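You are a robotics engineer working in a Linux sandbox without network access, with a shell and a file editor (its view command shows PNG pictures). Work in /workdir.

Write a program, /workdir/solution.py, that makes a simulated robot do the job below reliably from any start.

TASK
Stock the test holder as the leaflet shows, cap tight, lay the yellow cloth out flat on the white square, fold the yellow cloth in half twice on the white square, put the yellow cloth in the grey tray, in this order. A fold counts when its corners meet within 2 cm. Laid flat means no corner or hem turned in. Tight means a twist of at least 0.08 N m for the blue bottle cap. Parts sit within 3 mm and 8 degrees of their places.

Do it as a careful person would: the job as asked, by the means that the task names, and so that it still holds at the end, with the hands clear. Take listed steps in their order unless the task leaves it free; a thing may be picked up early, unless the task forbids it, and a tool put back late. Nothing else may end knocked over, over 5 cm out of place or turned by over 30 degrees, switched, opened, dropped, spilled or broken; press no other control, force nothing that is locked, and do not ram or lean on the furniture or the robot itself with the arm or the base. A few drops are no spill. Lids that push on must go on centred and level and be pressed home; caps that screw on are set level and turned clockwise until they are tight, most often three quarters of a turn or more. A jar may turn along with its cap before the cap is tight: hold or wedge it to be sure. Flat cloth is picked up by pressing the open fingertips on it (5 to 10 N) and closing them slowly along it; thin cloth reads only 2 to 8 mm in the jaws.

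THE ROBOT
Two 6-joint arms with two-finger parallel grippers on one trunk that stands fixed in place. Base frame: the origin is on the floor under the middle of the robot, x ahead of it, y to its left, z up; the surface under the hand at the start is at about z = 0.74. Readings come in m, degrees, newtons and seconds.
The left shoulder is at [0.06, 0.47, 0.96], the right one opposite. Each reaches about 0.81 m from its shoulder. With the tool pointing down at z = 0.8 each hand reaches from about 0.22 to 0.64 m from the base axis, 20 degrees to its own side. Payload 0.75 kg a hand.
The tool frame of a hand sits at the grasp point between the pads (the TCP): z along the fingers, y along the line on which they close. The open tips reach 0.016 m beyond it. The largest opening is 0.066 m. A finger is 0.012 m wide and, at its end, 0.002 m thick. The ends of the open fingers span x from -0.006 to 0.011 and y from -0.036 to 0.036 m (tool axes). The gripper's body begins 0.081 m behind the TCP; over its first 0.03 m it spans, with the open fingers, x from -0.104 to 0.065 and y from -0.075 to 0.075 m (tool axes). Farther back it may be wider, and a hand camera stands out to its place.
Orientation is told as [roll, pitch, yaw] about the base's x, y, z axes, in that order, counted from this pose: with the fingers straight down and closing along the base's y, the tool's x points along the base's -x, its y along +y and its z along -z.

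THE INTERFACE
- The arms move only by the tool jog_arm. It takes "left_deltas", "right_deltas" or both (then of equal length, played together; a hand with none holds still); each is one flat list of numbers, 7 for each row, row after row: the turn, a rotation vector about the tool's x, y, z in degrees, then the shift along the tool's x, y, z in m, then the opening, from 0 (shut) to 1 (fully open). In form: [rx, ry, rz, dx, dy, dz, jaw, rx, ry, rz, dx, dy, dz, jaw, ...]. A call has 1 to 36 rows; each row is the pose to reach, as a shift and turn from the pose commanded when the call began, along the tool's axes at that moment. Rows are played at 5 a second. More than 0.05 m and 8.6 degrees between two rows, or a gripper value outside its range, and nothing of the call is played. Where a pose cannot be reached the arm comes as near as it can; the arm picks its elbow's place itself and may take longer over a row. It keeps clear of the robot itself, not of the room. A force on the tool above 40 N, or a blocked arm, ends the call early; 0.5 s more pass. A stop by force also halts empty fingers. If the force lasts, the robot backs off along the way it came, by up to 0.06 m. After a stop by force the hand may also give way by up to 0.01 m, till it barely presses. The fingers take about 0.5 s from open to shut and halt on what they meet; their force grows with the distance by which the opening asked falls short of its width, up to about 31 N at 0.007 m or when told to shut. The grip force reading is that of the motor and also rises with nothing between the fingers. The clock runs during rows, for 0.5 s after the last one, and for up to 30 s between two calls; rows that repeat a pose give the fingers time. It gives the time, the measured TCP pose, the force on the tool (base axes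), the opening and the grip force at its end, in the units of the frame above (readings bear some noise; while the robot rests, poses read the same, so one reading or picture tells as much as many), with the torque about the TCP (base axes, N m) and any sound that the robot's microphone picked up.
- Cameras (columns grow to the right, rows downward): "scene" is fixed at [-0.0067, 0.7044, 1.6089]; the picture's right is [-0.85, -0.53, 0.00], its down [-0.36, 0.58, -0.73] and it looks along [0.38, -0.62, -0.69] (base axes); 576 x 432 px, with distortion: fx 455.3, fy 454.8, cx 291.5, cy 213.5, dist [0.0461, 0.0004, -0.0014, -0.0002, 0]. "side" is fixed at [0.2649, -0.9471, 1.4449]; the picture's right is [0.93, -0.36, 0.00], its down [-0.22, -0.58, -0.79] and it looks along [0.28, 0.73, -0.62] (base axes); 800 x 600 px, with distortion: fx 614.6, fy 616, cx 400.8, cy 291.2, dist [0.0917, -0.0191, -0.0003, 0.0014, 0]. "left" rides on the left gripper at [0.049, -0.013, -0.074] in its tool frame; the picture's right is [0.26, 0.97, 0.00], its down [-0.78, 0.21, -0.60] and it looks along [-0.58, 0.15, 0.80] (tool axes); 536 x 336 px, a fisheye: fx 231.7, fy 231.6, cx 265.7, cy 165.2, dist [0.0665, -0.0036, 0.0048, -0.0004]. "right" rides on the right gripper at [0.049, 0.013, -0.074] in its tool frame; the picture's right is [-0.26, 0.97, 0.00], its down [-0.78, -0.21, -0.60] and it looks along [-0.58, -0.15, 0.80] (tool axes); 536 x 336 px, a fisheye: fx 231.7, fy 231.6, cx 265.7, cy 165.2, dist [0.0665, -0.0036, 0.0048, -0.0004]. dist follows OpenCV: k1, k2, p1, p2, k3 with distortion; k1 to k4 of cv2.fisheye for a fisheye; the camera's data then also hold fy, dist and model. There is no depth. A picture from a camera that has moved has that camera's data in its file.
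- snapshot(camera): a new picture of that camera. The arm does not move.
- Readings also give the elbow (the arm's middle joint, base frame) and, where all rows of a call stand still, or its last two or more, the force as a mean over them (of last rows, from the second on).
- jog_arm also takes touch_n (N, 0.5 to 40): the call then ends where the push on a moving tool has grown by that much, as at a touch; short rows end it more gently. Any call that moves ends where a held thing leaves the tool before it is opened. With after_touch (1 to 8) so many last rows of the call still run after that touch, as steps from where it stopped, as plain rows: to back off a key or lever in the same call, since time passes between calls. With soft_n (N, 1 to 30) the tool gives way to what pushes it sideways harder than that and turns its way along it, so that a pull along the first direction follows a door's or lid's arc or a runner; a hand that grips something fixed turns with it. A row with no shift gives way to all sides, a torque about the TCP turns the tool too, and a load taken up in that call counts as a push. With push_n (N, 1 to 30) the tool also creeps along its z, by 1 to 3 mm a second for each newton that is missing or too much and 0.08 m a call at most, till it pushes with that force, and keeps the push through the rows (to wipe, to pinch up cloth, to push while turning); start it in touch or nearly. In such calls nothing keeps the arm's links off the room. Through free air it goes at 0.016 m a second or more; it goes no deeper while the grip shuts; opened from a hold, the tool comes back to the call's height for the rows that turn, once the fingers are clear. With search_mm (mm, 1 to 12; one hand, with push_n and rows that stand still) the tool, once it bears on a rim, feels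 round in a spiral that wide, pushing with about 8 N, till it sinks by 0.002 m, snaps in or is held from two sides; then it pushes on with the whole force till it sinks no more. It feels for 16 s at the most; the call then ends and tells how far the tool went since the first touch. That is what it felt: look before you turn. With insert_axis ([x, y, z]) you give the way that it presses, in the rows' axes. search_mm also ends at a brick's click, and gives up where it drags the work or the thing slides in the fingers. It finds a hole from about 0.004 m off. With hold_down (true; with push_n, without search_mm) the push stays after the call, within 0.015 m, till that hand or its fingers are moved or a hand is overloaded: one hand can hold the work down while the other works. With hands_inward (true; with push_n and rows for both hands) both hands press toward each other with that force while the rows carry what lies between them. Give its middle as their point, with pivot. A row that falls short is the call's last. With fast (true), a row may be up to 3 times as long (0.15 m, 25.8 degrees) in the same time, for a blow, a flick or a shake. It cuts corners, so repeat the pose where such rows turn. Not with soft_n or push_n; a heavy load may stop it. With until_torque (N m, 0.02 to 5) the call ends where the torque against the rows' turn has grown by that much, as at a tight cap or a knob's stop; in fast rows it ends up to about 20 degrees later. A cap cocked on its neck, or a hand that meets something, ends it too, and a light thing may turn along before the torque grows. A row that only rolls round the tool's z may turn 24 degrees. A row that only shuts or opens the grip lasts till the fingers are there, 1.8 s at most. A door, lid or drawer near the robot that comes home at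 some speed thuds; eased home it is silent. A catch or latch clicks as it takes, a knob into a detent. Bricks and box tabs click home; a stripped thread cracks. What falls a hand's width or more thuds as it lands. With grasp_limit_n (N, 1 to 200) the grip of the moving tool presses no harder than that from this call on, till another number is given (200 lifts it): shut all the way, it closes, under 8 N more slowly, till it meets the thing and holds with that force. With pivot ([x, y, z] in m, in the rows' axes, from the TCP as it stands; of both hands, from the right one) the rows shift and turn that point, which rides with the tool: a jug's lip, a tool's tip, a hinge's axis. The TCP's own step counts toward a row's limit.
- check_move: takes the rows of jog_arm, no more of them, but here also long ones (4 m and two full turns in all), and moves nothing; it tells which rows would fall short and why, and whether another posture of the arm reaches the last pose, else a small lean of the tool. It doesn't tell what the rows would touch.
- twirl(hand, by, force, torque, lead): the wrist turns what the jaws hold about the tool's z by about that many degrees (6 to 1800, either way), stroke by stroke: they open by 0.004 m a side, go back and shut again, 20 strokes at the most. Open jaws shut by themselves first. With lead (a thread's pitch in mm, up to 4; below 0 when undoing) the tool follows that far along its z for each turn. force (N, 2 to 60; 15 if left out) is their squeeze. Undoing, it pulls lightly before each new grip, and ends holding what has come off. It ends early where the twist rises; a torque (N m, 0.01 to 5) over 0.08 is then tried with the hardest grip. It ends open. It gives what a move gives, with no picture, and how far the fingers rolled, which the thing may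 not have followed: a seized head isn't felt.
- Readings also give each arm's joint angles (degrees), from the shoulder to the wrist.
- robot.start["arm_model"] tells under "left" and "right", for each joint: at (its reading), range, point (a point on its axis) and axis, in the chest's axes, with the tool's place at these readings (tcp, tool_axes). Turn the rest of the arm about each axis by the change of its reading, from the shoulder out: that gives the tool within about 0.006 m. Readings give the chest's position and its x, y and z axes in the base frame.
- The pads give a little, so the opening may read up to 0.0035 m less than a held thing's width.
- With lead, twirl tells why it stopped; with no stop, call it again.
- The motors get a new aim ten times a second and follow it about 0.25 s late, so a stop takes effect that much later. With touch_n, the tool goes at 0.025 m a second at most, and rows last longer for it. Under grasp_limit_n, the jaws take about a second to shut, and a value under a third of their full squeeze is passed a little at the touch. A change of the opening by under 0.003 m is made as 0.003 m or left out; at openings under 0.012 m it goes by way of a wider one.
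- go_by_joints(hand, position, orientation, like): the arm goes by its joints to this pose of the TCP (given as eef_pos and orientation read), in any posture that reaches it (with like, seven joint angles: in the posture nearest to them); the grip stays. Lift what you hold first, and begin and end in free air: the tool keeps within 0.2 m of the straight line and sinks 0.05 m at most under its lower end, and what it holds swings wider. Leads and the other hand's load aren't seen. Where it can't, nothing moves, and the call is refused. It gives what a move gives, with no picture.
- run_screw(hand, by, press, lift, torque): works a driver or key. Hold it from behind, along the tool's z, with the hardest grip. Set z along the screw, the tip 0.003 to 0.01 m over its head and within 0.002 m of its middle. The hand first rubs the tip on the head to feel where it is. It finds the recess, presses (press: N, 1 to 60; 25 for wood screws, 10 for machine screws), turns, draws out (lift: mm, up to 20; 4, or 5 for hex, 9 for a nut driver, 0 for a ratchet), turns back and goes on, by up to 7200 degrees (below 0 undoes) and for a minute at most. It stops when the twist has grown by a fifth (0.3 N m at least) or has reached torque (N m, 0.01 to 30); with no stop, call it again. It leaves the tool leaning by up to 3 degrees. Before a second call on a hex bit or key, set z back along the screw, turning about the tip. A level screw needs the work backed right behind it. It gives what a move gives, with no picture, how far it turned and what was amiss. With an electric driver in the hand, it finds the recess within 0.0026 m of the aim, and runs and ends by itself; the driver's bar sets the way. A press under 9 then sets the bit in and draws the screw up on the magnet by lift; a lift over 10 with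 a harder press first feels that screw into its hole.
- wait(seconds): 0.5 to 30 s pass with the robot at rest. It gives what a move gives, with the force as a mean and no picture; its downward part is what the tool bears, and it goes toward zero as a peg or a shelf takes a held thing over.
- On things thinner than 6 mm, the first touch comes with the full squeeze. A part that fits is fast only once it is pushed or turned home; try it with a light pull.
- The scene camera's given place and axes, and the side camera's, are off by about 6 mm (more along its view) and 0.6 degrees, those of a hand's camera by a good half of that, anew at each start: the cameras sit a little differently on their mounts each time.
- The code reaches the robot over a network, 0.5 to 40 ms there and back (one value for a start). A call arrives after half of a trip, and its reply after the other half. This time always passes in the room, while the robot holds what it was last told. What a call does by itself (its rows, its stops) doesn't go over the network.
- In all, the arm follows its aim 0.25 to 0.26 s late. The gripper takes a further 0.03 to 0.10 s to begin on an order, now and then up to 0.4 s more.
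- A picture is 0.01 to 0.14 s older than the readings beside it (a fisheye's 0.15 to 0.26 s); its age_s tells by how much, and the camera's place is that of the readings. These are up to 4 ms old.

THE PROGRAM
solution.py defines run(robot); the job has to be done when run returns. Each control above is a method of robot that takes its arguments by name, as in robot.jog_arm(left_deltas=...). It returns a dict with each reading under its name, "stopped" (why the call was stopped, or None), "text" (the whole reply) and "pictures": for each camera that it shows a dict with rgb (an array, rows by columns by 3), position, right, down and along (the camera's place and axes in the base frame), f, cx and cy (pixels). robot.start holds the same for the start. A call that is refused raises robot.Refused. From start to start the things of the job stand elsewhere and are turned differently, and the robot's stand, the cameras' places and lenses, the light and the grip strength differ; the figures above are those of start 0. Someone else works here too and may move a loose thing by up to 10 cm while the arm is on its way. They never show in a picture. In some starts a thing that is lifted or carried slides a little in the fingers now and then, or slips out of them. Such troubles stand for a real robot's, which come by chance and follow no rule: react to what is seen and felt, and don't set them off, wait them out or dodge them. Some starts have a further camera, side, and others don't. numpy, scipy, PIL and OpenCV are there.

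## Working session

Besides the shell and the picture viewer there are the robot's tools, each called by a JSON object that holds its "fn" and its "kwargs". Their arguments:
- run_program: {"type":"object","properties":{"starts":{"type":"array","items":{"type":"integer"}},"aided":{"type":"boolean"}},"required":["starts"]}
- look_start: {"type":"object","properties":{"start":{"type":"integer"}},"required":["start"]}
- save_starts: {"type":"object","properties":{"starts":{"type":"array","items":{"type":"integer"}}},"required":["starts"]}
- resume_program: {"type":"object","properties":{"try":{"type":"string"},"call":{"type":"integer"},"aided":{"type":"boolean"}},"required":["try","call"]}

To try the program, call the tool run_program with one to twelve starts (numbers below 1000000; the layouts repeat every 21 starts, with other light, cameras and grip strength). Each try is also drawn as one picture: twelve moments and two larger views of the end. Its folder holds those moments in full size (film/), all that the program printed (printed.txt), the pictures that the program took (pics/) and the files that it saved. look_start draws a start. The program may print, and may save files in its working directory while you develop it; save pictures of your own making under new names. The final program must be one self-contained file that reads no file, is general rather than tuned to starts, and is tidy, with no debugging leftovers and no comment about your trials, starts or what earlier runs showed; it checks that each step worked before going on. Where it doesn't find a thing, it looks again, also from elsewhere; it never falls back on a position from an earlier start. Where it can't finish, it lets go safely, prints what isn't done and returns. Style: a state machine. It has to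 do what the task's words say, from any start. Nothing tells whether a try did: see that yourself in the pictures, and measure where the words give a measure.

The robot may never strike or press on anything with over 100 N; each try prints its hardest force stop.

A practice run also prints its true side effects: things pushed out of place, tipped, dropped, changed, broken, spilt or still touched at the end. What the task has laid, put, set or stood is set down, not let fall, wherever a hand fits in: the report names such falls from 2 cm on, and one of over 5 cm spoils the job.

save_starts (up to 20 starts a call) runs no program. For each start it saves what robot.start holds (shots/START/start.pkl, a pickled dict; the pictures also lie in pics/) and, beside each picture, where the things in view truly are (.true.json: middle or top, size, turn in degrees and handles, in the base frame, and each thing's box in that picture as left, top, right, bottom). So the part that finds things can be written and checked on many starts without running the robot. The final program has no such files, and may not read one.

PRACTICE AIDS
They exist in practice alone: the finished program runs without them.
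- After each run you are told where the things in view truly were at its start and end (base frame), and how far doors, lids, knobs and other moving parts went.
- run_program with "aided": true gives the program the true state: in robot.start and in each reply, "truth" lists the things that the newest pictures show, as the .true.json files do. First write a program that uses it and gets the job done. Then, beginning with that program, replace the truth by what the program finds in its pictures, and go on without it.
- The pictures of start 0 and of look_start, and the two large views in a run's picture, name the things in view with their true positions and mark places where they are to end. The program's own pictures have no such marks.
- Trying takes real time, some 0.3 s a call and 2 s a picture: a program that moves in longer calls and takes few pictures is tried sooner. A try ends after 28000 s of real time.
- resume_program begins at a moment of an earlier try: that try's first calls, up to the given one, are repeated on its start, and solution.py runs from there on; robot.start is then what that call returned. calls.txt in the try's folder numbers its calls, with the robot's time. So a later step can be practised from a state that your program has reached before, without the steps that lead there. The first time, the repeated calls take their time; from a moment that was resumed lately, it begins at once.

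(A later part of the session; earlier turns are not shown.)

```bash
cd /workdir; for s in 117 125; do echo == $s; grep -v "sits\|twist\|home\|gripped" runs/067_start$s/out.txt | sed 's/  */ /g; s/, /,/g; s/\[ /[/g; s/\(\.[0-9]\)[0-9]* /\1 /g' | awk '/^ (pick|hold|enter|searched)/{printf " |%s", $0; next} {printf "\n%s", $0}' | cut -c1-330 | head -42; done
```

```text
== 117

59 60.0 SURVEY bench 0.7 sq [432,290] aim [412,268] tray [341,-215] seated 0 bottle[421,107,775] cell[572,9,763] cell[527,-61,763] cell[655,-89,762] cap[546,54,745] loupe[571,-70,754] brush[615,92,743]90
59 60.0 bottle right [421,107,775] direct lean [30,30] askew 0 | pick 0.8 [0.784] [0.6 0.1 -0.027]
seat: the bottle has slipped out of the fingers
FAULT 68 []
130 155.1 SURVEY bench 0.7 sq [432,290] aim [412,268] tray [341,-215] seated 0 cell[655,-89,762] cell[572,9,762] cap[546,53,745] bottle[537,-91,756]90 cell[497,-33,744]90 loupe[575,-70,752]2 brush[615,92,743]90
130 155.1 bottle right [537,-91,756] direct lean [35,55] askew 0 | pick 0.9 [0.961] [-0.6 0.4 -0.021] | hold 1.0 [0.6 -0.0 -1.529] 0.3 | enter [0.3 -0.7 -6.8 ] [-11.8 -2.1 2.9]
150 199.9 cap left [546,53,745] [350,100,746] lean [15,15] askew 0 | pick 0.7 [0.988] [-0.0 -0.0 -0.012] | hold 0.8 [0.6 -0.7 1.835] 0.8
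the cap is out of reach
223 294.8 SURVEY bench 0.7 sq [432,290] aim [412,268] tray [341,-215] seated 1 cell[655,-89,762] cell[572,9,762] cap[350,98,746] cell[497,-33,744]90 loupe[575,-70,753] brush[615,92,743]90
the cap is out of reach
 took 0.0 [('r',0.0022)]
301 397.6 SURVEY bench 0.7 sq [432,290] aim [412,268] tray [341,-215] seated 1 cell[655,-89,762] cell[573,10,762] cap[350,99,745] cell[497,-33,745]90 loupe[575,-70,754] brush[615,92,743]90
301 397.6 cap left [350,99,745] [350,10,746] lean [0,0] askew 0 | pick 0.7 [0.987] [0.6 0.1 -0.033] | hold 0.9 [0.0 0.4 0.1 ] 0.1
315 422.4 cap right [350,10,746] direct lean [0,0] askew 0 | pick 0.6 [0.98] [-1.1 1.1 -0.041] | hold 0.9 [0.7 0.6 -1.082] 0.9 | enter [0.4 0.1 -3.731] [-0.9 -0.8 2.6]
367 485.0 loupe right [575,-70,754] direct lean [30,30] askew 0 | pick 0.4 [0.687] [0.9 -0.0 -0.001] | hold 0.5 [0.2 -0.4 0.824] 0.1 | enter [0.4 0.2 -0.748] [-4.6 -2.4 10. ] | searched [0.0 -0.2 -9.627] [-5.8 -2.9 8.69]
391 533.4 brush left [615,92,743] [350,-50,744] lean [35,35] askew 0 | pick 0.7 [0.878] [0.9 0.0 0.048] | hold 0.9 [-0.1 1.4 1.775] 0.4
406 557.6 brush right [350,-50,744] direct lean [45,45] askew 0 | pick 0.9 [0.958] [-2.1 -0.9 0.032] | hold 0.9 [0.6 -0.1 0.1 ] 0.7 | enter [-0.1 -0.5 -5.923] [-1.9 -0.4 2.3]
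429 595.4 cell right [655,-89,762] direct lean [45,45] askew 0 | pick 0.8 [0.923] [0.3 0.0 -0.084] | hold 0.9 [-1.7 1.0 1.413] 0.7 | enter [0.1 1.0 -7.372] [2.2 0.8 0.8]
451 628.0 cell left [497,-33,745] [350,-50,763] lean [45,45] askew 0 | pick 0.5 [0.727] [1.4 -1.4 0.009]
set down: the left arm was held back
FAULT 460 [('l','held back')] | hold 0.8 [0.3 0.4 2.147] 0.1
528 727.2 SURVEY bench 0.7 sq [432,290] aim [412,268] tray [341,-215] seated 5 cell[572,9,762] cell[495,-33,744]90
528 727.2 cell left [495,-33,744] [350,-50,763] lean [45,45] askew 0 | pick 0.7 [0.748] [2.3 -1.0 0.0 ]
set down: the left arm was held back
FAULT 537 [('l','held back')] | hold 0.8 [0.2 0.0 1.057] 1.2
623 840.8 SURVEY bench 0.7 sq [432,290] aim [412,268] tray [341,-215] seated 5 cell[572,10,762] cell[494,-34,744]90
623 840.8 cell left [494,-34,744] [350,-50,763] lean [45,45] askew 0 | pick 0.6 [0.745] [1.9 -0.7 0.014] | hold 0.7 [-0.2 0.3 -1.859] 1.9
639 875.4 cell right [572,10,762] direct lean [45,45] askew 0 | pick 0.6 [0.778] [0.4 -0.8 -0.022] | hold 0.9 [0.3 -0.3 -2.019] 1.4 | enter [11.5 3.8 17.172] [-8. -6.6 20.2] | searched [12.8 5.0 -0.552] [-1.6 -2.5 9.96] | hold 0.9 [0.2 0.0 -0.538] 0.1 | enter [10.8 2.9 16.299] [-7.7 -6.1 21.4] | searched [13. 5.3 -1.711] [-1.4 -
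seat: the cell does not go into its socket
FAULT 681 [] | hold 0.9 [0.1 -0.1 -0.0 ] 0.9
791 1080.8 SURVEY bench 0.7 sq [432,290] aim [412,268] tray [341,-215] seated 5 cell[573,9,762] cell[350,-50,763]
791 1080.8 cell right [573,9,762] direct lean [45,45] askew 0 | pick 0.6 [0.784] [0.3 -0.8 -0.022] | hold 0.8 [0.1 -0.1 -1.774] 0.5 | enter [9.9 1.9 14.993] [-5.1 -4. 19.2] | searched [16.1 -8.0 6.893] [-1.6 -2.5 10.04] | hold 0.9 [0.2 0.0 -0.864] 0.9 | enter [9.8 3.6 16.467] [-7.4 -4. 21.2] | searched [16.7 -8.7 4.375] [-1.4 -2
seat: the cell does not go into its socket
FAULT 832 [] | hold 0.9 [-0.2 -0.2 0.175] 0.8
942 1285.4 SURVEY bench 0.7 sq [432,290] aim [412,268] tray [341,-215] seated 5 cell[572,8,762] cell[350,-50,764]
942 1285.4 cell right [572,8,762] direct lean [45,45] askew 0 | pick 0.6 [0.786] [0.9 -1.1 -0.018] | hold 0.9 [0.8 -0.6 -1.731] 0.1 | enter [10.6 2.9 15.054] [-7. -5.8 20.2] | searched [16.1 -8.1 7.227] [-2.1 -2.9 10.2 ] | hold 0.8 [-0.1 0.1 -1.303] 0.5 | enter [10.5 2.0 14.6 ] [-7.5 -5.5 20.5] | searched [12.7 5.0 -1.164] [-2.0
seat: the cell does not go into its socket
FAULT 983 [] | hold 0.9 [-0.2 -0.2 -0.195] 0.7
1073 1470.2 SURVEY bench 0.7 sq [432,290] aim [412,268] tray [341,-215] seated 5 cell[571,8,762] cell[350,-50,763]
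1073 1470.2 cell right [571,8,762] direct lean [45,45] askew 0 | pick 0.6 [0.779] [0.1 -1.1 -0.014] | hold 0.8 [0.4 -0.4 -1.468] 0.2 | enter [9.1 2.3 14.508] [-6.1 -5. 20. ] | searched [9.4 0.0 -0.8 ] [-2.7 -3.2 9.65] | hold 0.9 [0.1 -0.0 -0.718] 0.7 | enter [9.2 3.0 16.344] [-7.5 -6. 20.9] | searched [8.3 5.7 4.448] [-1.1 -2.3 
seat: the cell does not go into its socket
== 125

59 58.8 SURVEY bench 0.7 sq [437,94] aim [437,88] tray [354,-414] seated 0 cell[531,-283,764] cell[548,-192,763] bottle[658,-256,775] cap[581,-259,746] cell[545,-134,763] brush[655,-114,745]90 loupe[651,-415,754]
59 58.8 bottle right [658,-256,775] direct lean [15,15] askew 0 | pick 0.7 [0.784] [0.2 -0.8 0.005] | hold 0.8 [0.1 0.4 -2.479] 2.1 | enter [0.2 -0.5 -6.457] [-4.6 -0.2 2.6]
79 101.6 cap right [581,-259,746] direct lean [0,0] askew 0 | pick 0.7 [0.981] [-0.1 0.3 -0.032] | hold 0.9 [0.6 0.2 -1.1 ] 0.3 | enter [1.5 -0.6 -3.658] [1.4 -0.2 2.8]
129 159.1 loupe right [651,-415,754] direct lean [15,15] askew 0 | pick 0.5 [0.524] [-0.7 -0.5 0.004] | hold 0.6 [-0.2 0.4 -0.685] 0.1 | enter [-2.1 0.9 -5.888] [-2.6 0.4 2.7]
151 195.3 brush right [655,-114,745] direct lean [45,45] askew 35 | pick 0.0 [0.089] [0.0 0.0 0. ]
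pick up: the brush is not where it was
FAULT 155 []
215 264.7 SURVEY bench 0.7 sq [437,94] aim [437,88] tray [354,-414] seated 3 cell[531,-283,764] cell[545,-135,763] cell[548,-192,763] brush[562,-132,746]90
215 264.7 brush right [562,-132,746] direct lean [45,45] askew 0 | pick 0.8 [0.95] [-0.7 -1.0 0.047]
pick up: something is in the way of the brush
FAULT 220 []
300 369.0 SURVEY bench 0.7 sq [437,94] aim [437,88] tray [354,-414] seated 3 cell[532,-283,763] cell[548,-192,763] brush[557,-132,744]90 cell[574,-133,751]104
the brush is out of reach
381 471.9 SURVEY bench 0.7 sq [437,94] aim [437,88] tray [354,-414] seated 3 cell[531,-283,764] cell[548,-192,763] brush[558,-132,744]90 cell[574,-133,752]103
the brush is out of reach
 took 0.0 [('r',0.0022)]
463 601.4 SURVEY bench 0.7 sq [437,94] aim [437,88] tray [354,-414] seated 3 cell[548,-192,763] cell[531,-283,764] brush[558,-132,744]90 cell[575,-131,746]90
463 601.4 brush right [558,-132,744] [440,-170,744] lean [42,35] askew 0 | pick 0.5 [0.636] [-1.3 0.6 0.015]
534 690.3 SURVEY bench 0.7 sq [437,94] aim [437,88] tray [354,-414] seated 3 cell[531,-283,763] cell[583,-107,745]90 brush[482,-108,744]90 cell[518,-186,745]90
534 690.3 brush right [482,-108,744] direct lean [45,45] askew 0 | pick 0.7 [0.942] [-0.6 -2.0 0.045] | hold 0.7 [-0.2 0.5 0.071] 3.7 | enter [0.6 -0.7 -0.203] [-2.7 -0.7 9.4] | searched [4.4 0.1 -2.6 ] [-0.5 0.5 10.26] | hold 0.8 [0.2 -0.5 2.662] 0.4 | enter [-1.1 -0.2 -5.569] [0.1 1.1 2.7]
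566 750.3 cell right [531,-283,763] direct lean [0,0] askew 0 | pick 0.6 [0.886] [-0.3 0.1 -0.001] | hold 0.8 [0.3 -0.0 -1.1 ] 0.2 | enter [-0.0 -0.3 -5.577] [1.1 0.2 2.2]
587 776.0 cell right [518,-186,745] direct lean [45,45] askew 0 | pick 0.6 [0.775] [1.8 -0.9 0.0 ] | hold 0.8 [-0.8 0.4 -0.289] 0.3 | enter [11.4 -3.3 16.149] [-7.9 -2.3 22.9] | searched [16.2 -11.8 9.354] [-3.2 -1.5 10.38] | hold 0.8 [0.0 0.0 -0.168] 0.2 | enter [12.0 -2.2 16.878] [-9.4 -2.4 23.8] | searched [17.5 -3.9 -2.166] 
seat: the cell does not go into its socket
FAULT 629 [] | hold 0.8 [-1.5 0.6 0.853] 1.4
698 915.2 SURVEY bench 0.7 sq [437,94] aim [437,88] tray [354,-414] seated 5 cell[583,-107,745]90 cell[519,-185,745]90
698 915.2 cell right [519,-185,745] direct lean [45,45] askew 0 | pick 0.7 [0.767] [1.6 -0.5 0.056] | hold 0.8 [-0.8 0.6 -0.724] 0.5 | enter [9.7 -3.1 13.0 ] [-7.3 -1.5 21.2] | searched [15.0 -11.3 6.976] [-3.5 -1.5 10.18] | hold 0.8 [0.0 -0.0 -0.035] 0.2 | enter [11.2 -2.9 15.564] [-8.3 -1.8 21.6] | searched [13.8 -3.1 -2.743] 
seat: the cell does not go into its socket
FAULT 739 [] | hold 0.8 [-0.4 0.4 0.855] 0.2
808 1059.7 SURVEY bench 0.7 sq [437,94] aim [437,88] tray [354,-415] seated 5 cell[583,-107,745]90 cell[517,-183,745]90
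808 1059.7 cell right [517,-183,745] direct lean [45,45] askew 0 | pick 0.7 [0.775] [1.4 -0.6 0.039] | hold 0.8 [-0.7 0.5 -0.868] 0.4 | enter [10.0 -1.4 14.747] [-8.6 -1.9 23.1] | searched [14.9 -0.0 -2.693] [-3.0 -2.1 9.87] | hold 0.7 [0.2 -0.1 -0.105] 1.3 | enter [10.4 -2.1 17.111] [-9.7 -2.2 23.7] | searched [11.4 -3.2 -3.029
seat: the cell does not go into its socket
FAULT 849 [] | hold 0.7 [-0.4 0.5 -0.221] 0.1
919 1216.8 SURVEY bench 0.7 sq [437,94] aim [437,88] tray [354,-414] seated 5 cell[583,-107,746]90 cell[516,-182,745]90
919 1216.8 cell right [516,-182,745] direct lean [45,45] askew 0 | pick 0.6 [0.773] [1.6 -1.2 0.047] | hold 0.8 [-1.0 0.6 -0.948] 2.5 | enter [8.7 -1.9 12.765] [-7.2 -1. 21. ] | searched [13.9 -0.3 -2.369] [-2.2 -0.9 9.41] | hold 0.9 [0.0 -0.1 0.269] 1.0 | enter [10.5 -2.4 15.998] [-9. -2.2 24.1] | searched [11.4 -6.3 -2.521] [-
seat: the cell does not go into its socket
FAULT 960 [] | hold 0.8 [-1.0 0.6 0.639] 0.7
1029 1363.0 SURVEY bench 0.7 sq [437,94] aim [437,88] tray [354,-414] seated 5 cell[583,-107,745]90 cell[516,-182,745]90
1029 1363.0 cell right [516,-182,745] direct lean [45,45] askew 0 | pick 0.7 [0.784] [1.3 -0.9 0.0 ] | hold 0.8 [-0.8 0.7 -0.869] 0.5 | enter [12.3 -3.8 15.846] [-7.1 -1.3 22.9] | searched [16.8 -14.9 6.222] [-2.9 -1.3 10.12] | hold 0.7 [-0.0 -0.0 0.082] 0.3 | enter [12.0 -2.3 16.0 ] [-8.8 -2.8 23. ] | searched [15.2 -2.2 -2.388
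seat: the cell does not go into its socket
FAULT 1070 [] | hold 0.8 [-1.3 0.8 0.547] 1.3
1139 1511.6 SURVEY bench 0.7 sq [437,94] aim [437,88] tray [354,-414] seated 5 cell[583,-107,745]90 cell[516,-182,745]90
```

```bash
cd /workdir; ls; ls src exp tools; wc -l src/*.py; grep -n "class .*Failed\|class Failed" -A2 src/a_geometry.py; grep -n "Spoiled" src/*.py
```

```text
cal
exp
lib.py
pics
runs
shots
solution.py
src
start0
tools
view
exp:
b1.py
c1.py
c10.py
c2.py
c3.py
c4.py
c5.py
c6.py
c7.py
c8.py
c9.py
c9a.py
cl0.py
dbg.py
e1.py
e2.py
e3.py
e4.py
e5.py
e6.py
old_cloth.txt
p1.py
par.txt
rec.py
ses.py
stop.txt
w0.py
w1.py
w2.py
w3.py
w4.py
x1.py
x2.py
x3.py
y0.py
y1.py

src:
a_geometry.py
b_arm.py
c_views.py
d_shapes.py
e_scene.py
f_room.py
g_parts.py
h_stock.py
i_cloth.py
j_job.py

tools:
build.py
calls.py
cl.py
clog.py
cv.py
cz.py
dev.py
ed.py
ex.sh
fitkin.py
geo.py
go.sh
holds.py
holdset.py
holdset2.py
holdshow.py
holdtest.py
kin.py
mock.py
mock2.py
mont.py
nw.py
ov.py
plans.py
plot.py
sfm.py
sh.py
sn.py
stiff.py
track.py
ws.py
zoom.py
   175 src/a_geometry.py
   304 src/b_arm.py
   237 src/c_views.py
   206 src/d_shapes.py
   317 src/e_scene.py
   244 src/f_room.py
   182 src/g_parts.py
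   229 src/h_stock.py
   929 src/i_cloth.py
   232 src/j_job.py
  3055 total
16:class Failed(Exception):
17-    """A step that did not work out."""
18-
--
20:class Moved(Failed):
21-    """Something is not where it was last seen."""
22-
--
24:class NoWay(Failed):
25-    """A step cannot be planned."""
26-
--
28:class Blocked(Failed):
29-    """One arm is in the way of the other."""
30-
src/i_cloth.py:877:            raise Spoiled("a corner was left behind")
src/j_job.py:193:        except Spoiled as fault:
```

```bash
cd /workdir; cat src/a_geometry.py src/b_arm.py
```

```text
import contextlib
import functools
import itertools

import cv2
import numpy as np
from scipy import ndimage, optimize, sparse

cv2.setNumThreads(1)

HANDS = ("left", "right")
UP = np.array([0.0, 0.0, 1.0])
TOOL_DOWN = np.diag([-1.0, 1.0, -1.0])


class Failed(Exception):
    """A step that did not work out."""


class Moved(Failed):
    """Something is not where it was last seen."""


class NoWay(Failed):
    """A step cannot be planned."""


class Blocked(Failed):
    """One arm is in the way of the other."""


# ---------------------------------------------------------------- geometry

def norm(v):
    return np.linalg.norm(v, axis=-1)


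def unit(v):
    v = np.asarray(v, float)
    return v / (norm(v)[..., None] + 1e-12)


def skew(v):
    x, y, z = np.moveaxis(np.asarray(v, float), -1, 0)
    o = np.zeros_like(x)
    return np.stack([np.stack([o, -z, y], -1), np.stack([z, o, -x], -1), np.stack([-y, x, o], -1)], -2)


def rotation(vector):
    return cv2.Rodrigues(np.asarray(vector, float).reshape(3, 1))[0]


def turn_of(R):
    """The rotation vector of a rotation matrix."""
    v = np.array([R[2, 1] - R[1, 2], R[0, 2] - R[2, 0], R[1, 0] - R[0, 1]]) / 2
    s, c = norm(v), (np.trace(R) - 1) / 2
    if c < -0.99:
        return cv2.Rodrigues(R)[0].ravel()
    return v * (np.arctan2(s, c) / s if s > 1e-12 else 1.0)


def about(axis, degrees):
    return rotation(np.eye(3)["xyz".index(axis)] * np.radians(degrees))


def nearest_rotation(M):
    u, _, vt = np.linalg.svd(M)
    return u @ vt


def tool_axes(heading, lean=0.0, roll=0.0):
    """Fingers down, leaning out by `lean` toward `heading`, rolled about themselves (degrees)."""
    return about("z", heading) @ about("y", -lean) @ about("z", roll) @ TOOL_DOWN


def from_angles(angles):
    return about("z", angles[2]) @ about("y", angles[1]) @ about("x", angles[0]) @ TOOL_DOWN


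def to_angles(R):
    M = R @ TOOL_DOWN
    return np.degrees([np.arctan2(M[2, 1], M[2, 2]), -np.arcsin(np.clip(M[2, 0], -1, 1)), np.arctan2(M[1, 0], M[0, 0])])


def between(first, second, share):
    """The pose some share of the way from one pose to another."""
    (p0, R0), (p1, R1) = first, second
    return p0 + (p1 - p0) * share, rotation(turn_of(R1 @ R0.T) * share) @ R0


def heading_of(v):
    return float(np.degrees(np.arctan2(v[1], v[0])))


def toward(heading):
    return np.array([np.cos(np.radians(heading)), np.sin(np.radians(heading)), 0.0])


def wrap(degrees):
    return (degrees + 180) % 360 - 180


def angle_between(a, b):
    return float(np.degrees(np.arccos(np.clip(unit(a) @ unit(b), -1, 1))))


def at_height(xy, z):
    xy = np.asarray(xy, float)[..., :2]
    return np.concatenate([xy, np.broadcast_to(z, xy.shape[:-1])[..., None]], -1)


def ramp(value, low, high):
    """0 at `low`, 1 at `high`, straight in between."""
    return np.clip((value - low) / (high - low), 0, 1)


def frame_around(axis):
    """Three axes, as columns, of which the third is the given one."""
    side = unit(np.cross(UP, axis)) if abs(axis[2]) < 0.9 else unit(np.cross(axis, [1.0, 0.0, 0.0]))
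    return np.stack([side, np.cross(axis, side), axis], 1)


def circle(count):
    angles = np.arange(count) * 2 * np.pi / count
    return np.stack([np.cos(angles), np.sin(angles), 0 * angles], 1)


def sample(image, uv):
    """Bilinear values of an image at pixel positions of any shape."""
    flat = np.nan_to_num(np.asarray(uv, np.float32).reshape(-1, 2), nan=-9.0)
    count = len(flat)
    grid = np.resize(flat, (count // 1000 + 1, 1000, 2)) if count else np.zeros((1, 1, 2), np.float32)
    values = cv2.remap(image, grid, None, cv2.INTER_LINEAR, borderMode=cv2.BORDER_CONSTANT, borderValue=0)
    return values.reshape((-1,) + image.shape[2:])[:count].reshape(np.shape(uv)[:-1] + image.shape[2:])


class Lens:
    """Maps between directions in a camera's own axes and its pixels."""

    def __init__(self, picture):
        self.focal = np.array([picture["f"], picture.get("fy", picture["f"])])
        self.centre = np.array([picture["cx"], picture["cy"]])
        self.k = np.r_[picture.get("dist", []), np.zeros(5)][:5]
        self.fisheye = picture.get("model") == "fisheye"

    def distort(self, xy):
        k, (x, y) = self.k, np.moveaxis(xy, -1, 0)
        r2 = np.minimum(x * x + y * y, 2.0)
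        s = 1 + r2 * (k[0] + r2 * (k[1] + r2 * k[4]))
        return np.stack([x * s + 2 * k[2] * x * y + k[3] * (r2 + 2 * x * x),
                         y * s + k[2] * (r2 + 2 * y * y) + 2 * k[3] * x * y], -1)

    def spread(self, angle):
        k, a2 = self.k, np.minimum(angle * angle, 2.5)
        return angle * (1 + a2 * (k[0] + a2 * (k[1] + a2 * (k[2] + a2 * k[3]))))

    def pixels(self, X):
        if self.fisheye:
            r = np.hypot(X[..., 0], X[..., 1]) + 1e-12
            xy = X[..., :2] * (self.spread(np.arctan2(r, X[..., 2])) / r)[..., None]
        else:
            xy = self.distort(X[..., :2] / np.maximum(X[..., 2:], 1e-3))
        return xy * self.focal + self.centre

    def directions(self, uv):
        xy = (np.asarray(uv, float) - self.centre) / self.focal
        if self.fisheye:
            r, angles = norm(xy) + 1e-12, np.linspace(0, 1.6, 800)
            angle = np.interp(r, self.spread(angles), angles)
            return np.concatenate([xy * (np.sin(angle) / r)[..., None], np.cos(angle)[..., None]], -1)
        ideal = xy.copy()
        for _ in range(8):
            ideal += xy - self.distort(ideal)
        return unit(at_height(ideal, 1.0))


# ---------------------------------------------------------------- arms

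# A finger at some places along the tool's z: its span in x, and its inner and outer face beyond the opening.
FINGER = 0.001 * np.array([[-80, -24, 24, 7.0, 26.0], [-52, -28, 29, 6.5, 26.0], [-36, -21, 20, 5.0, 23.5],
                           [10, -2.5, 9, 0.5, 4.0], [16, -0.5, 8, 0.0, 2.0]]).T


HAND_BALLS = 0.001 * np.array([[3, 0, 0, 25], [0, 0, -45, 45], [0, -50, -90, 36], [0, 50, -90, 36], [0, 0, -100, 45],
                               [48, 0, -85, 32], [-80, 0, -105, 38], [-80, 0, -135, 38]])


def finger_distance(X, opening):
    """Roughly how far points, in tool axes, lie from the fingers."""
    x, y, z = X[..., 0], np.abs(X[..., 1]) - opening / 2, X[..., 2]
    low, high, inner, outer = (np.interp(z, FINGER[0], column) for column in FINGER[1:])
    return np.maximum.reduce([low - x, x - high, inner - y, y - outer, z - FINGER[0, -1]])


def hand_points(opening):
    """Points all over a hand, in tool axes, and the room that each should keep."""
    fingers = [[x, side * (y + opening / 2), z] for z in (0.016, 0.01, 0.002, -0.008, -0.02, -0.036, -0.052, -0.07)
               for low, high, *faces in [[np.interp(z, FINGER[0], column) for column in FINGER[1:]]]
               for x in np.linspace(low, high, 4) for y in faces for side in (-1, 1)]
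    blocks = [((-25, 25), range(-75, 76, 25), (-78, -103)), ((40, 65), (-25, 0, 25), (-80, -100)),
              ((-108, -85, -60), (-28, 0, 28), (-98, -140)), ((-38, 0, 38), (-38, 0, 38), (-140, -200))]
    body = 0.001 * np.array([point for block in blocks for point in itertools.product(*block)])
    return np.vstack([fingers, body]), np.r_[np.zeros(len(fingers)), np.full(len(body), 0.008)]


class Chain:
    """The kinematics of one arm, as its motors tell them."""

    USED = [0, 1, 3, 4, 5, 6]
    MASSES = np.array([0.79, 0.32, 0.41, 0.12, 0.6])

    def __init__(self, model, chest, chest_axes):
        self.zero = np.radians(np.array(model["at"])[self.USED])
        self.limits = np.radians(np.array(model["range"])[self.USED])
        self.points = np.array(model["point"])[self.USED] @ chest_axes + chest
        self.axes = unit(np.array(model["axis"])[self.USED] @ chest_axes)
        self.tcp = np.array(model["tcp"]) @ chest_axes + chest
        self.tool = nearest_rotation((np.array(model["tool_axes"]) @ chest_axes).T)
        self.shoulder = self.points[1]

    def frames(self, q):
        R, t, axes, points = np.eye(3), np.zeros(3), np.empty((6, 3)), np.empty((6, 3))
        for j in range(6):
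            axes[j], points[j] = R @ self.axes[j], R @ self.points[j] + t
            R = R @ rotation(self.axes[j] * (q[j] - self.zero[j]))
            t = points[j] - R @ self.points[j]
        return R @ self.tcp + t, R @ self.tool, axes, points

    def pose(self, q):
        return self.frames(q)[:2]

    def jacobian(self, q, point=None):
        p, _, axes, points = self.frames(q)
        return np.vstack([np.cross(axes, (p if point is None else point) - points).T, axes.T])

    def posture(self, p, R):
        """Joint angles with the elbow up and the wrist bent down that come near a pose."""
        wrist = p - R[:, 2] * norm(self.tcp - self.points[4])
        span = wrist - self.shoulder
        upper, fore = self.points[2] - self.shoulder, self.points[4] - self.points[2]
        a, b, c = norm(upper), norm(fore), norm(span)
        if not abs(a - b) + 0.1 < c < a + b - 0.002:
            return None
        out = unit(at_height(upper + fore, 0.0))
        slope = lambda v: np.arctan2(v[2], v @ out)
        upper_slope = np.arcsin(span[2] / c) + np.arccos((a * a + c * c - b * b) / (2 * a * c))
        fore_slope = np.arcsin(span[2] / c) - np.arccos((b * b + c * c - a * a) / (2 * b * c))
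        q = self.zero.copy()
        q[0] += np.radians(wrap(heading_of(span) - heading_of(out))) * np.sign(self.axes[0, 2])
        q[1] += slope(upper) - upper_slope
        q[2] += slope(fore) - fore_slope - (slope(upper) - upper_slope)
        q[3:] = 0.0
        _, straight, axes, _ = self.frames(q)
        forward, across = straight[:, 2], axes[4]
        bend = np.cross(forward, R[:, 2])
        q[4] = np.arctan2(norm(bend), forward @ R[:, 2])
        q[3] = np.arctan2(np.cross(across, bend) @ axes[3], across @ bend)
        _, unrolled, axes, _ = self.frames(q)
        q[5] = np.arctan2(np.cross(unrolled[:, 0], R[:, 0]) @ axes[5], unrolled[:, 0] @ R[:, 0])
        return q

    def weight_torque(self, q):
        _, R, axes, points = self.frames(q)
        middles = np.vstack([(points[1:5] + points[2:6]) / 2, points[5] + R @ [-0.015, 0.0, 0.01]])
        return np.array([axes[j] @ np.cross(middles[j - 1:] - points[j], -9.81 * UP).T @ self.MASSES[j - 1:]
                         for j in (1, 2)])


class Arm:
    """One arm. Poses are true poses: the calibrated joint offsets, sag and friction are allowed for."""

    STEP, STEP_DEGREES = 0.04, 7.5
    MAX_OPENING = 0.066
    GIVE = np.radians([0.55, 0.3, 0.25, 1.2, 1.2, 5.7])
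    LEAST, MOST = np.radians([[-180, -180, 11, -123, 7, -180], [78, 180, 180, 123, 180, 180]])

    def __init__(self, robot, hand):
        start = robot.start
        self.robot, self.hand = robot, hand
        self.chain = Chain(start["arm_model"][hand], np.array(start["chest position"]), np.array(start["chest axes"]))
        self.offsets, self.touches = np.zeros(6), []
        self.jaw = 1.0
        self.read(start, astray=True)

    def read(self, reply, astray=False):
        """Take in a reply; `astray` tells that the call has left the commanded pose unknown."""
        self.reply = reply
        self.opening, self.squeeze = reply[self.hand + "_opening"], reply[self.hand + "_gripper_force"]
        self.force = np.array(reply.get(self.hand + "_mean force", reply[self.hand + "_wrist_force"]))
        q = np.radians(np.array(reply[self.hand + "_joint angles"])[Chain.USED])
        p, R = self.chain.pose(q)
        weights = np.array([1, 1, 1, 0.15, 0.15, 0.15])
        J = self.chain.jacobian(q) * weights[:, None]
        miss = np.r_[reply[self.hand + "_eef_pos"] - p, turn_of(from_angles(reply[self.hand + "_orientation"]) @ R.T)] * weights
        self.q = q + np.linalg.solve(J.T @ J + 0.15 ** 2 * np.eye(6), J.T @ miss)
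        self.stopped = reply.get("stopped") or ("held back" if self.hand + " hand out of reach" in reply.get("text", "") else None)
        if astray or self.stopped:
            self.command, self.astray = self.q - self.lag(self.q, 0), True

    def check_stop(self):
        """A call may end because something left the fingers; any other stop is a fault."""
        if self.stopped and "left the tool" not in self.stopped:
            raise Failed(f"the {self.hand} arm was {self.stopped}")

    @property
    def pose(self):
        return self.chain.pose(self.q + self.offsets)

    def joints_for(self, p, R, margin=3.0):
        """Motor angles for a true pose, or None where it is out of reach."""
        q = self.chain.posture(np.asarray(p, float), R)
        if q is None:
            return None
        q = q - self.offsets
        low, high = np.maximum(self.chain.limits[:, 0], self.LEAST), np.minimum(self.chain.limits[:, 1], self.MOST)
        return q if min((q - low).min(), (high - q).min()) > np.radians(margin) else None

    def strain(self, q):
        """A cost for postures near the ends of the arm's range."""
        elbow, twist, bend, roll = np.abs(np.degrees(q[2:]))
        return ramp(elbow, 45, 14) + ramp(bend, 30, 10) + 0.4 * ramp(twist, 20, 120) + 0.3 * ramp(roll, 0, 180) ** 2

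    def bulk(self, q):
        """Balls that cover the arm from the elbow on: their middles and radii."""
        p, R, _, joints = self.chain.frames(q + self.offsets)
        links = np.vstack([np.linspace(joints[2], joints[4], 9), np.linspace(joints[4], p - R[:, 2] * 0.13, 4)])
        return np.vstack([p + HAND_BALLS[:, :3] @ R.T, links]), np.r_[HAND_BALLS[:, 3], np.full(len(links), 0.05)]

    def gap_to(self, other, q, other_q):
        """The room between two arms at some motor angles."""
        (mine, my_radii), (theirs, their_radii) = self.bulk(q), other.bulk(other_q)
        return (norm(mine[:, None] - theirs) - my_radii[:, None] - their_radii).min()

    def heading_to(self, point):
        return heading_of(np.asarray(point)[:2] - self.chain.shoulder[:2])

    def distance_to(self, point):
        return norm(np.asarray(point)[..., :2] - self.chain.shoulder[:2])

    def lag(self, q, direction):
        """How far the joints rest from their command after moving in a direction (-1 to 1 for each)."""
        shoulder, elbow = self.chain.weight_torque(q)
        sag = np.array([0.0, 0.171 * shoulder, 0.163 * elbow, 0.0, 0.03, 0.0])
        friction = np.array([0.26, 0.101 * abs(shoulder), 0.40, 0.10, 0.08, 0.32])
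        return np.radians(sag - friction * direction)

    def commands_for(self, path):
        """Joint commands that lead along a path of motor angles."""
        commands, before, middle = [], self.q, self.lag(self.q, 0)
        direction = np.clip((self.q - self.command - middle) / (self.lag(self.q, 1) - middle), -1, 1)
        for q in path:
            direction = np.clip(direction + (q - before) / np.radians(0.06), -1, 1)
            commands.append(q - self.lag(q, direction))
            before = q
        return commands

    def command_to_push(self, q, force):
        """The joint command with which the tool, held up at some motor angles, pushes with a force."""
        torque = np.asarray(force) @ self.chain.jacobian(q)[:3]
        return q - self.lag(q, np.clip(torque / 0.3, -1, 1)) + self.GIVE * torque

    def swing(self, q):
        """Go by the joints, through free air; the commanded pose is known afterwards."""
        command = q - self.lag(q, np.clip((q - self.q) / np.radians(0.06), -1, 1))
        p, R = self.chain.pose(command)
        try:
            reply = self.robot.go_by_joints(hand=self.hand, position=p.tolist(), orientation=to_angles(R).tolist(),
                                            like=np.insert(np.degrees(command), 2, 0.0).tolist())
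        except self.robot.Refused as refusal:
            raise Failed(f"the {self.hand} arm finds no way ({refusal})")
        self.command, self.astray = command, False
        self.read(reply)

    def rows_for(self, commands, jaws):
        p0, R0 = self.chain.pose(self.command)
        rows = []
        for command, jaw in zip(commands, jaws):
            p, R = self.chain.pose(command)
            rows += [*np.degrees(turn_of(R0.T @ R)), *(R0.T @ (p - p0)), jaw]
        return [round(float(v), 6) for v in rows]

    def rows_needed(self, poses, step, start=None):
        """How many rows each straight line through some poses takes."""
        poses = [start or self.pose] + list(poses)
        return [int(np.ceil(max(norm(p1 - p0) / step, np.degrees(norm(turn_of(R1 @ R0.T))) / self.STEP_DEGREES, 1e-6)))
                for (p0, R0), (p1, R1) in zip(poses, poses[1:])]

    def path_through(self, poses, counts=None, start=None):
        """Motor angles along straight lines through true poses, or None where one is out of reach."""
        counts = self.rows_needed(poses, self.STEP, start) if counts is None else counts
        path = [self.joints_for(*between(first, second, (k + 1) / count), margin=-2.0)
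                for first, second, count in zip([start or self.pose] + list(poses), poses, counts) for k in range(count)]
        if any(q is None for q in path) or np.abs(np.diff([path[0]] + path, axis=0)).max() > 0.6:
            return None
        return path

    def move(self, poses, **options):
        return move({self: poses}, **options)

    def shift(self, vector, **options):
        p, R = self.pose
        return self.move([(p + vector, R)], **options)

    def bear(self, q, force):
        """Push with a force on what holds the tool up at some motor angles; without force, come to rest there."""
        return play({self: [self.command_to_push(q, force)]})

    def roll(self, degrees):
        """Turn the last joint alone, clockwise as seen from the wrist. Gives the twist that it then reads."""
        count = int(np.ceil(abs(degrees) / 20))
        commands = [self.command + np.eye(6)[5] * np.radians(degrees) * (k + 1) / count for k in range(count)]
        reply = self.robot.jog_arm(**{self.hand + "_deltas": self.rows_for(commands, [self.jaw] * count)})
        self.command = commands[-1]
        self.read(reply)
        return -np.array(reply[self.hand + "_torque"]) @ self.pose[1][:, 2]

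    def aim(self, own, goal, within=0.0004):
        """Bring a point that rides with the tool over a goal, by the wrist alone, whose joints stick least."""
        for _ in range(3):
            p, R = self.pose
            miss = (goal - p - R @ own)[:2]
            if norm(miss) < within:
                break
            J = self.chain.jacobian(self.q + self.offsets, p + R @ own)[:2, 3:5]
            change = np.zeros(6)
            change[3:5] = np.linalg.solve(J.T @ J + 0.015 ** 2 * np.eye(2), J.T @ miss)
            slack = self.commands_for([self.q + change])[0] - self.command
            play({self: [self.command + np.where(change * slack > change ** 2, slack, change) * (change != 0)]})

    def grip(self, opening, rows=1, **options):
        """Set the fingers to an opening in metres, evenly over some rows."""
        jaws = np.linspace(self.jaw, np.clip(opening / self.MAX_OPENING, 0, 1), rows + 1)[1:]
        deltas = [v for jaw in jaws for v in [0.0] * 6 + [float(jaw)]]
        self.jaw = float(jaws[-1])
        self.read(self.robot.jog_arm(**{self.hand + "_deltas": deltas}, **options), astray="push_n" in options)

    def press(self, force, rows=3, **options):
        """Creep straight down until the tool pushes with a force."""
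        self.grip(self.jaw * self.MAX_OPENING, rows, push_n=force, **options)

    def pause(self, seconds=0.5):
        self.read(self.robot.wait(seconds=seconds))


def play(commands, opening=None, last_rows=None, **options):
    """Run joint commands of one arm, or of both side by side; tells whether nothing stopped them.
    The fingers go to an opening meanwhile, or only during some last rows."""
    arms = list(commands)
    given = np.array([[arm.command] + list(commands[arm]) for arm in arms]).swapaxes(0, 1)
    rows = []
    for before, after in zip(given, given[1:]):
        count = max(arm.rows_needed([arm.chain.pose(b)], 0.045, arm.chain.pose(a))[0] for arm, a, b in zip(arms, before, after))
        rows += [before + (after - before) * (k + 1) / count for k in range(count)]
    shares = np.clip(1 - np.arange(len(rows))[::-1] / (last_rows or len(rows)), 0, 1)
    jaws = [arm.jaw + shares * (0 if opening is None else min(opening / arm.MAX_OPENING, 1) - arm.jaw) for arm in arms]
    for k in range(0, len(rows), 36):
        part = np.array(rows[k:k + 36])
        reply = arms[0].robot.jog_arm(**{arm.hand + "_deltas": arm.rows_for(part[:, n], jaws[n][k:k + 36])
                                         for n, arm in enumerate(arms)}, **options)
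        for n, arm in enumerate(arms):
            arm.command, arm.jaw = part[-1, n], float(jaws[n][k:k + 36][-1])
            arm.read(reply, astray="push_n" in options)
        if any(arm.stopped for arm in arms):
            return False
    return True


def move(ways, step=Arm.STEP, rest=0, force=np.zeros(3), **options):
    """Lead one hand, or both side by side, along straight lines through true poses, maybe pushing with a force."""
    counts = np.max([arm.rows_needed(poses, step) for arm, poses in ways.items()], axis=0)
    commands = {}
    for arm, poses in ways.items():
        path = arm.path_through(poses, counts)
        if path is None:
            raise Failed(f"the {arm.hand} hand has no straight way to {np.round(poses[-1][0], 3)}")
        commands[arm] = [command + arm.GIVE * (force @ arm.chain.jacobian(command)[:3])
                         for command in arm.commands_for(path + path[-1:] * rest)]
    return play(commands, **options)
```

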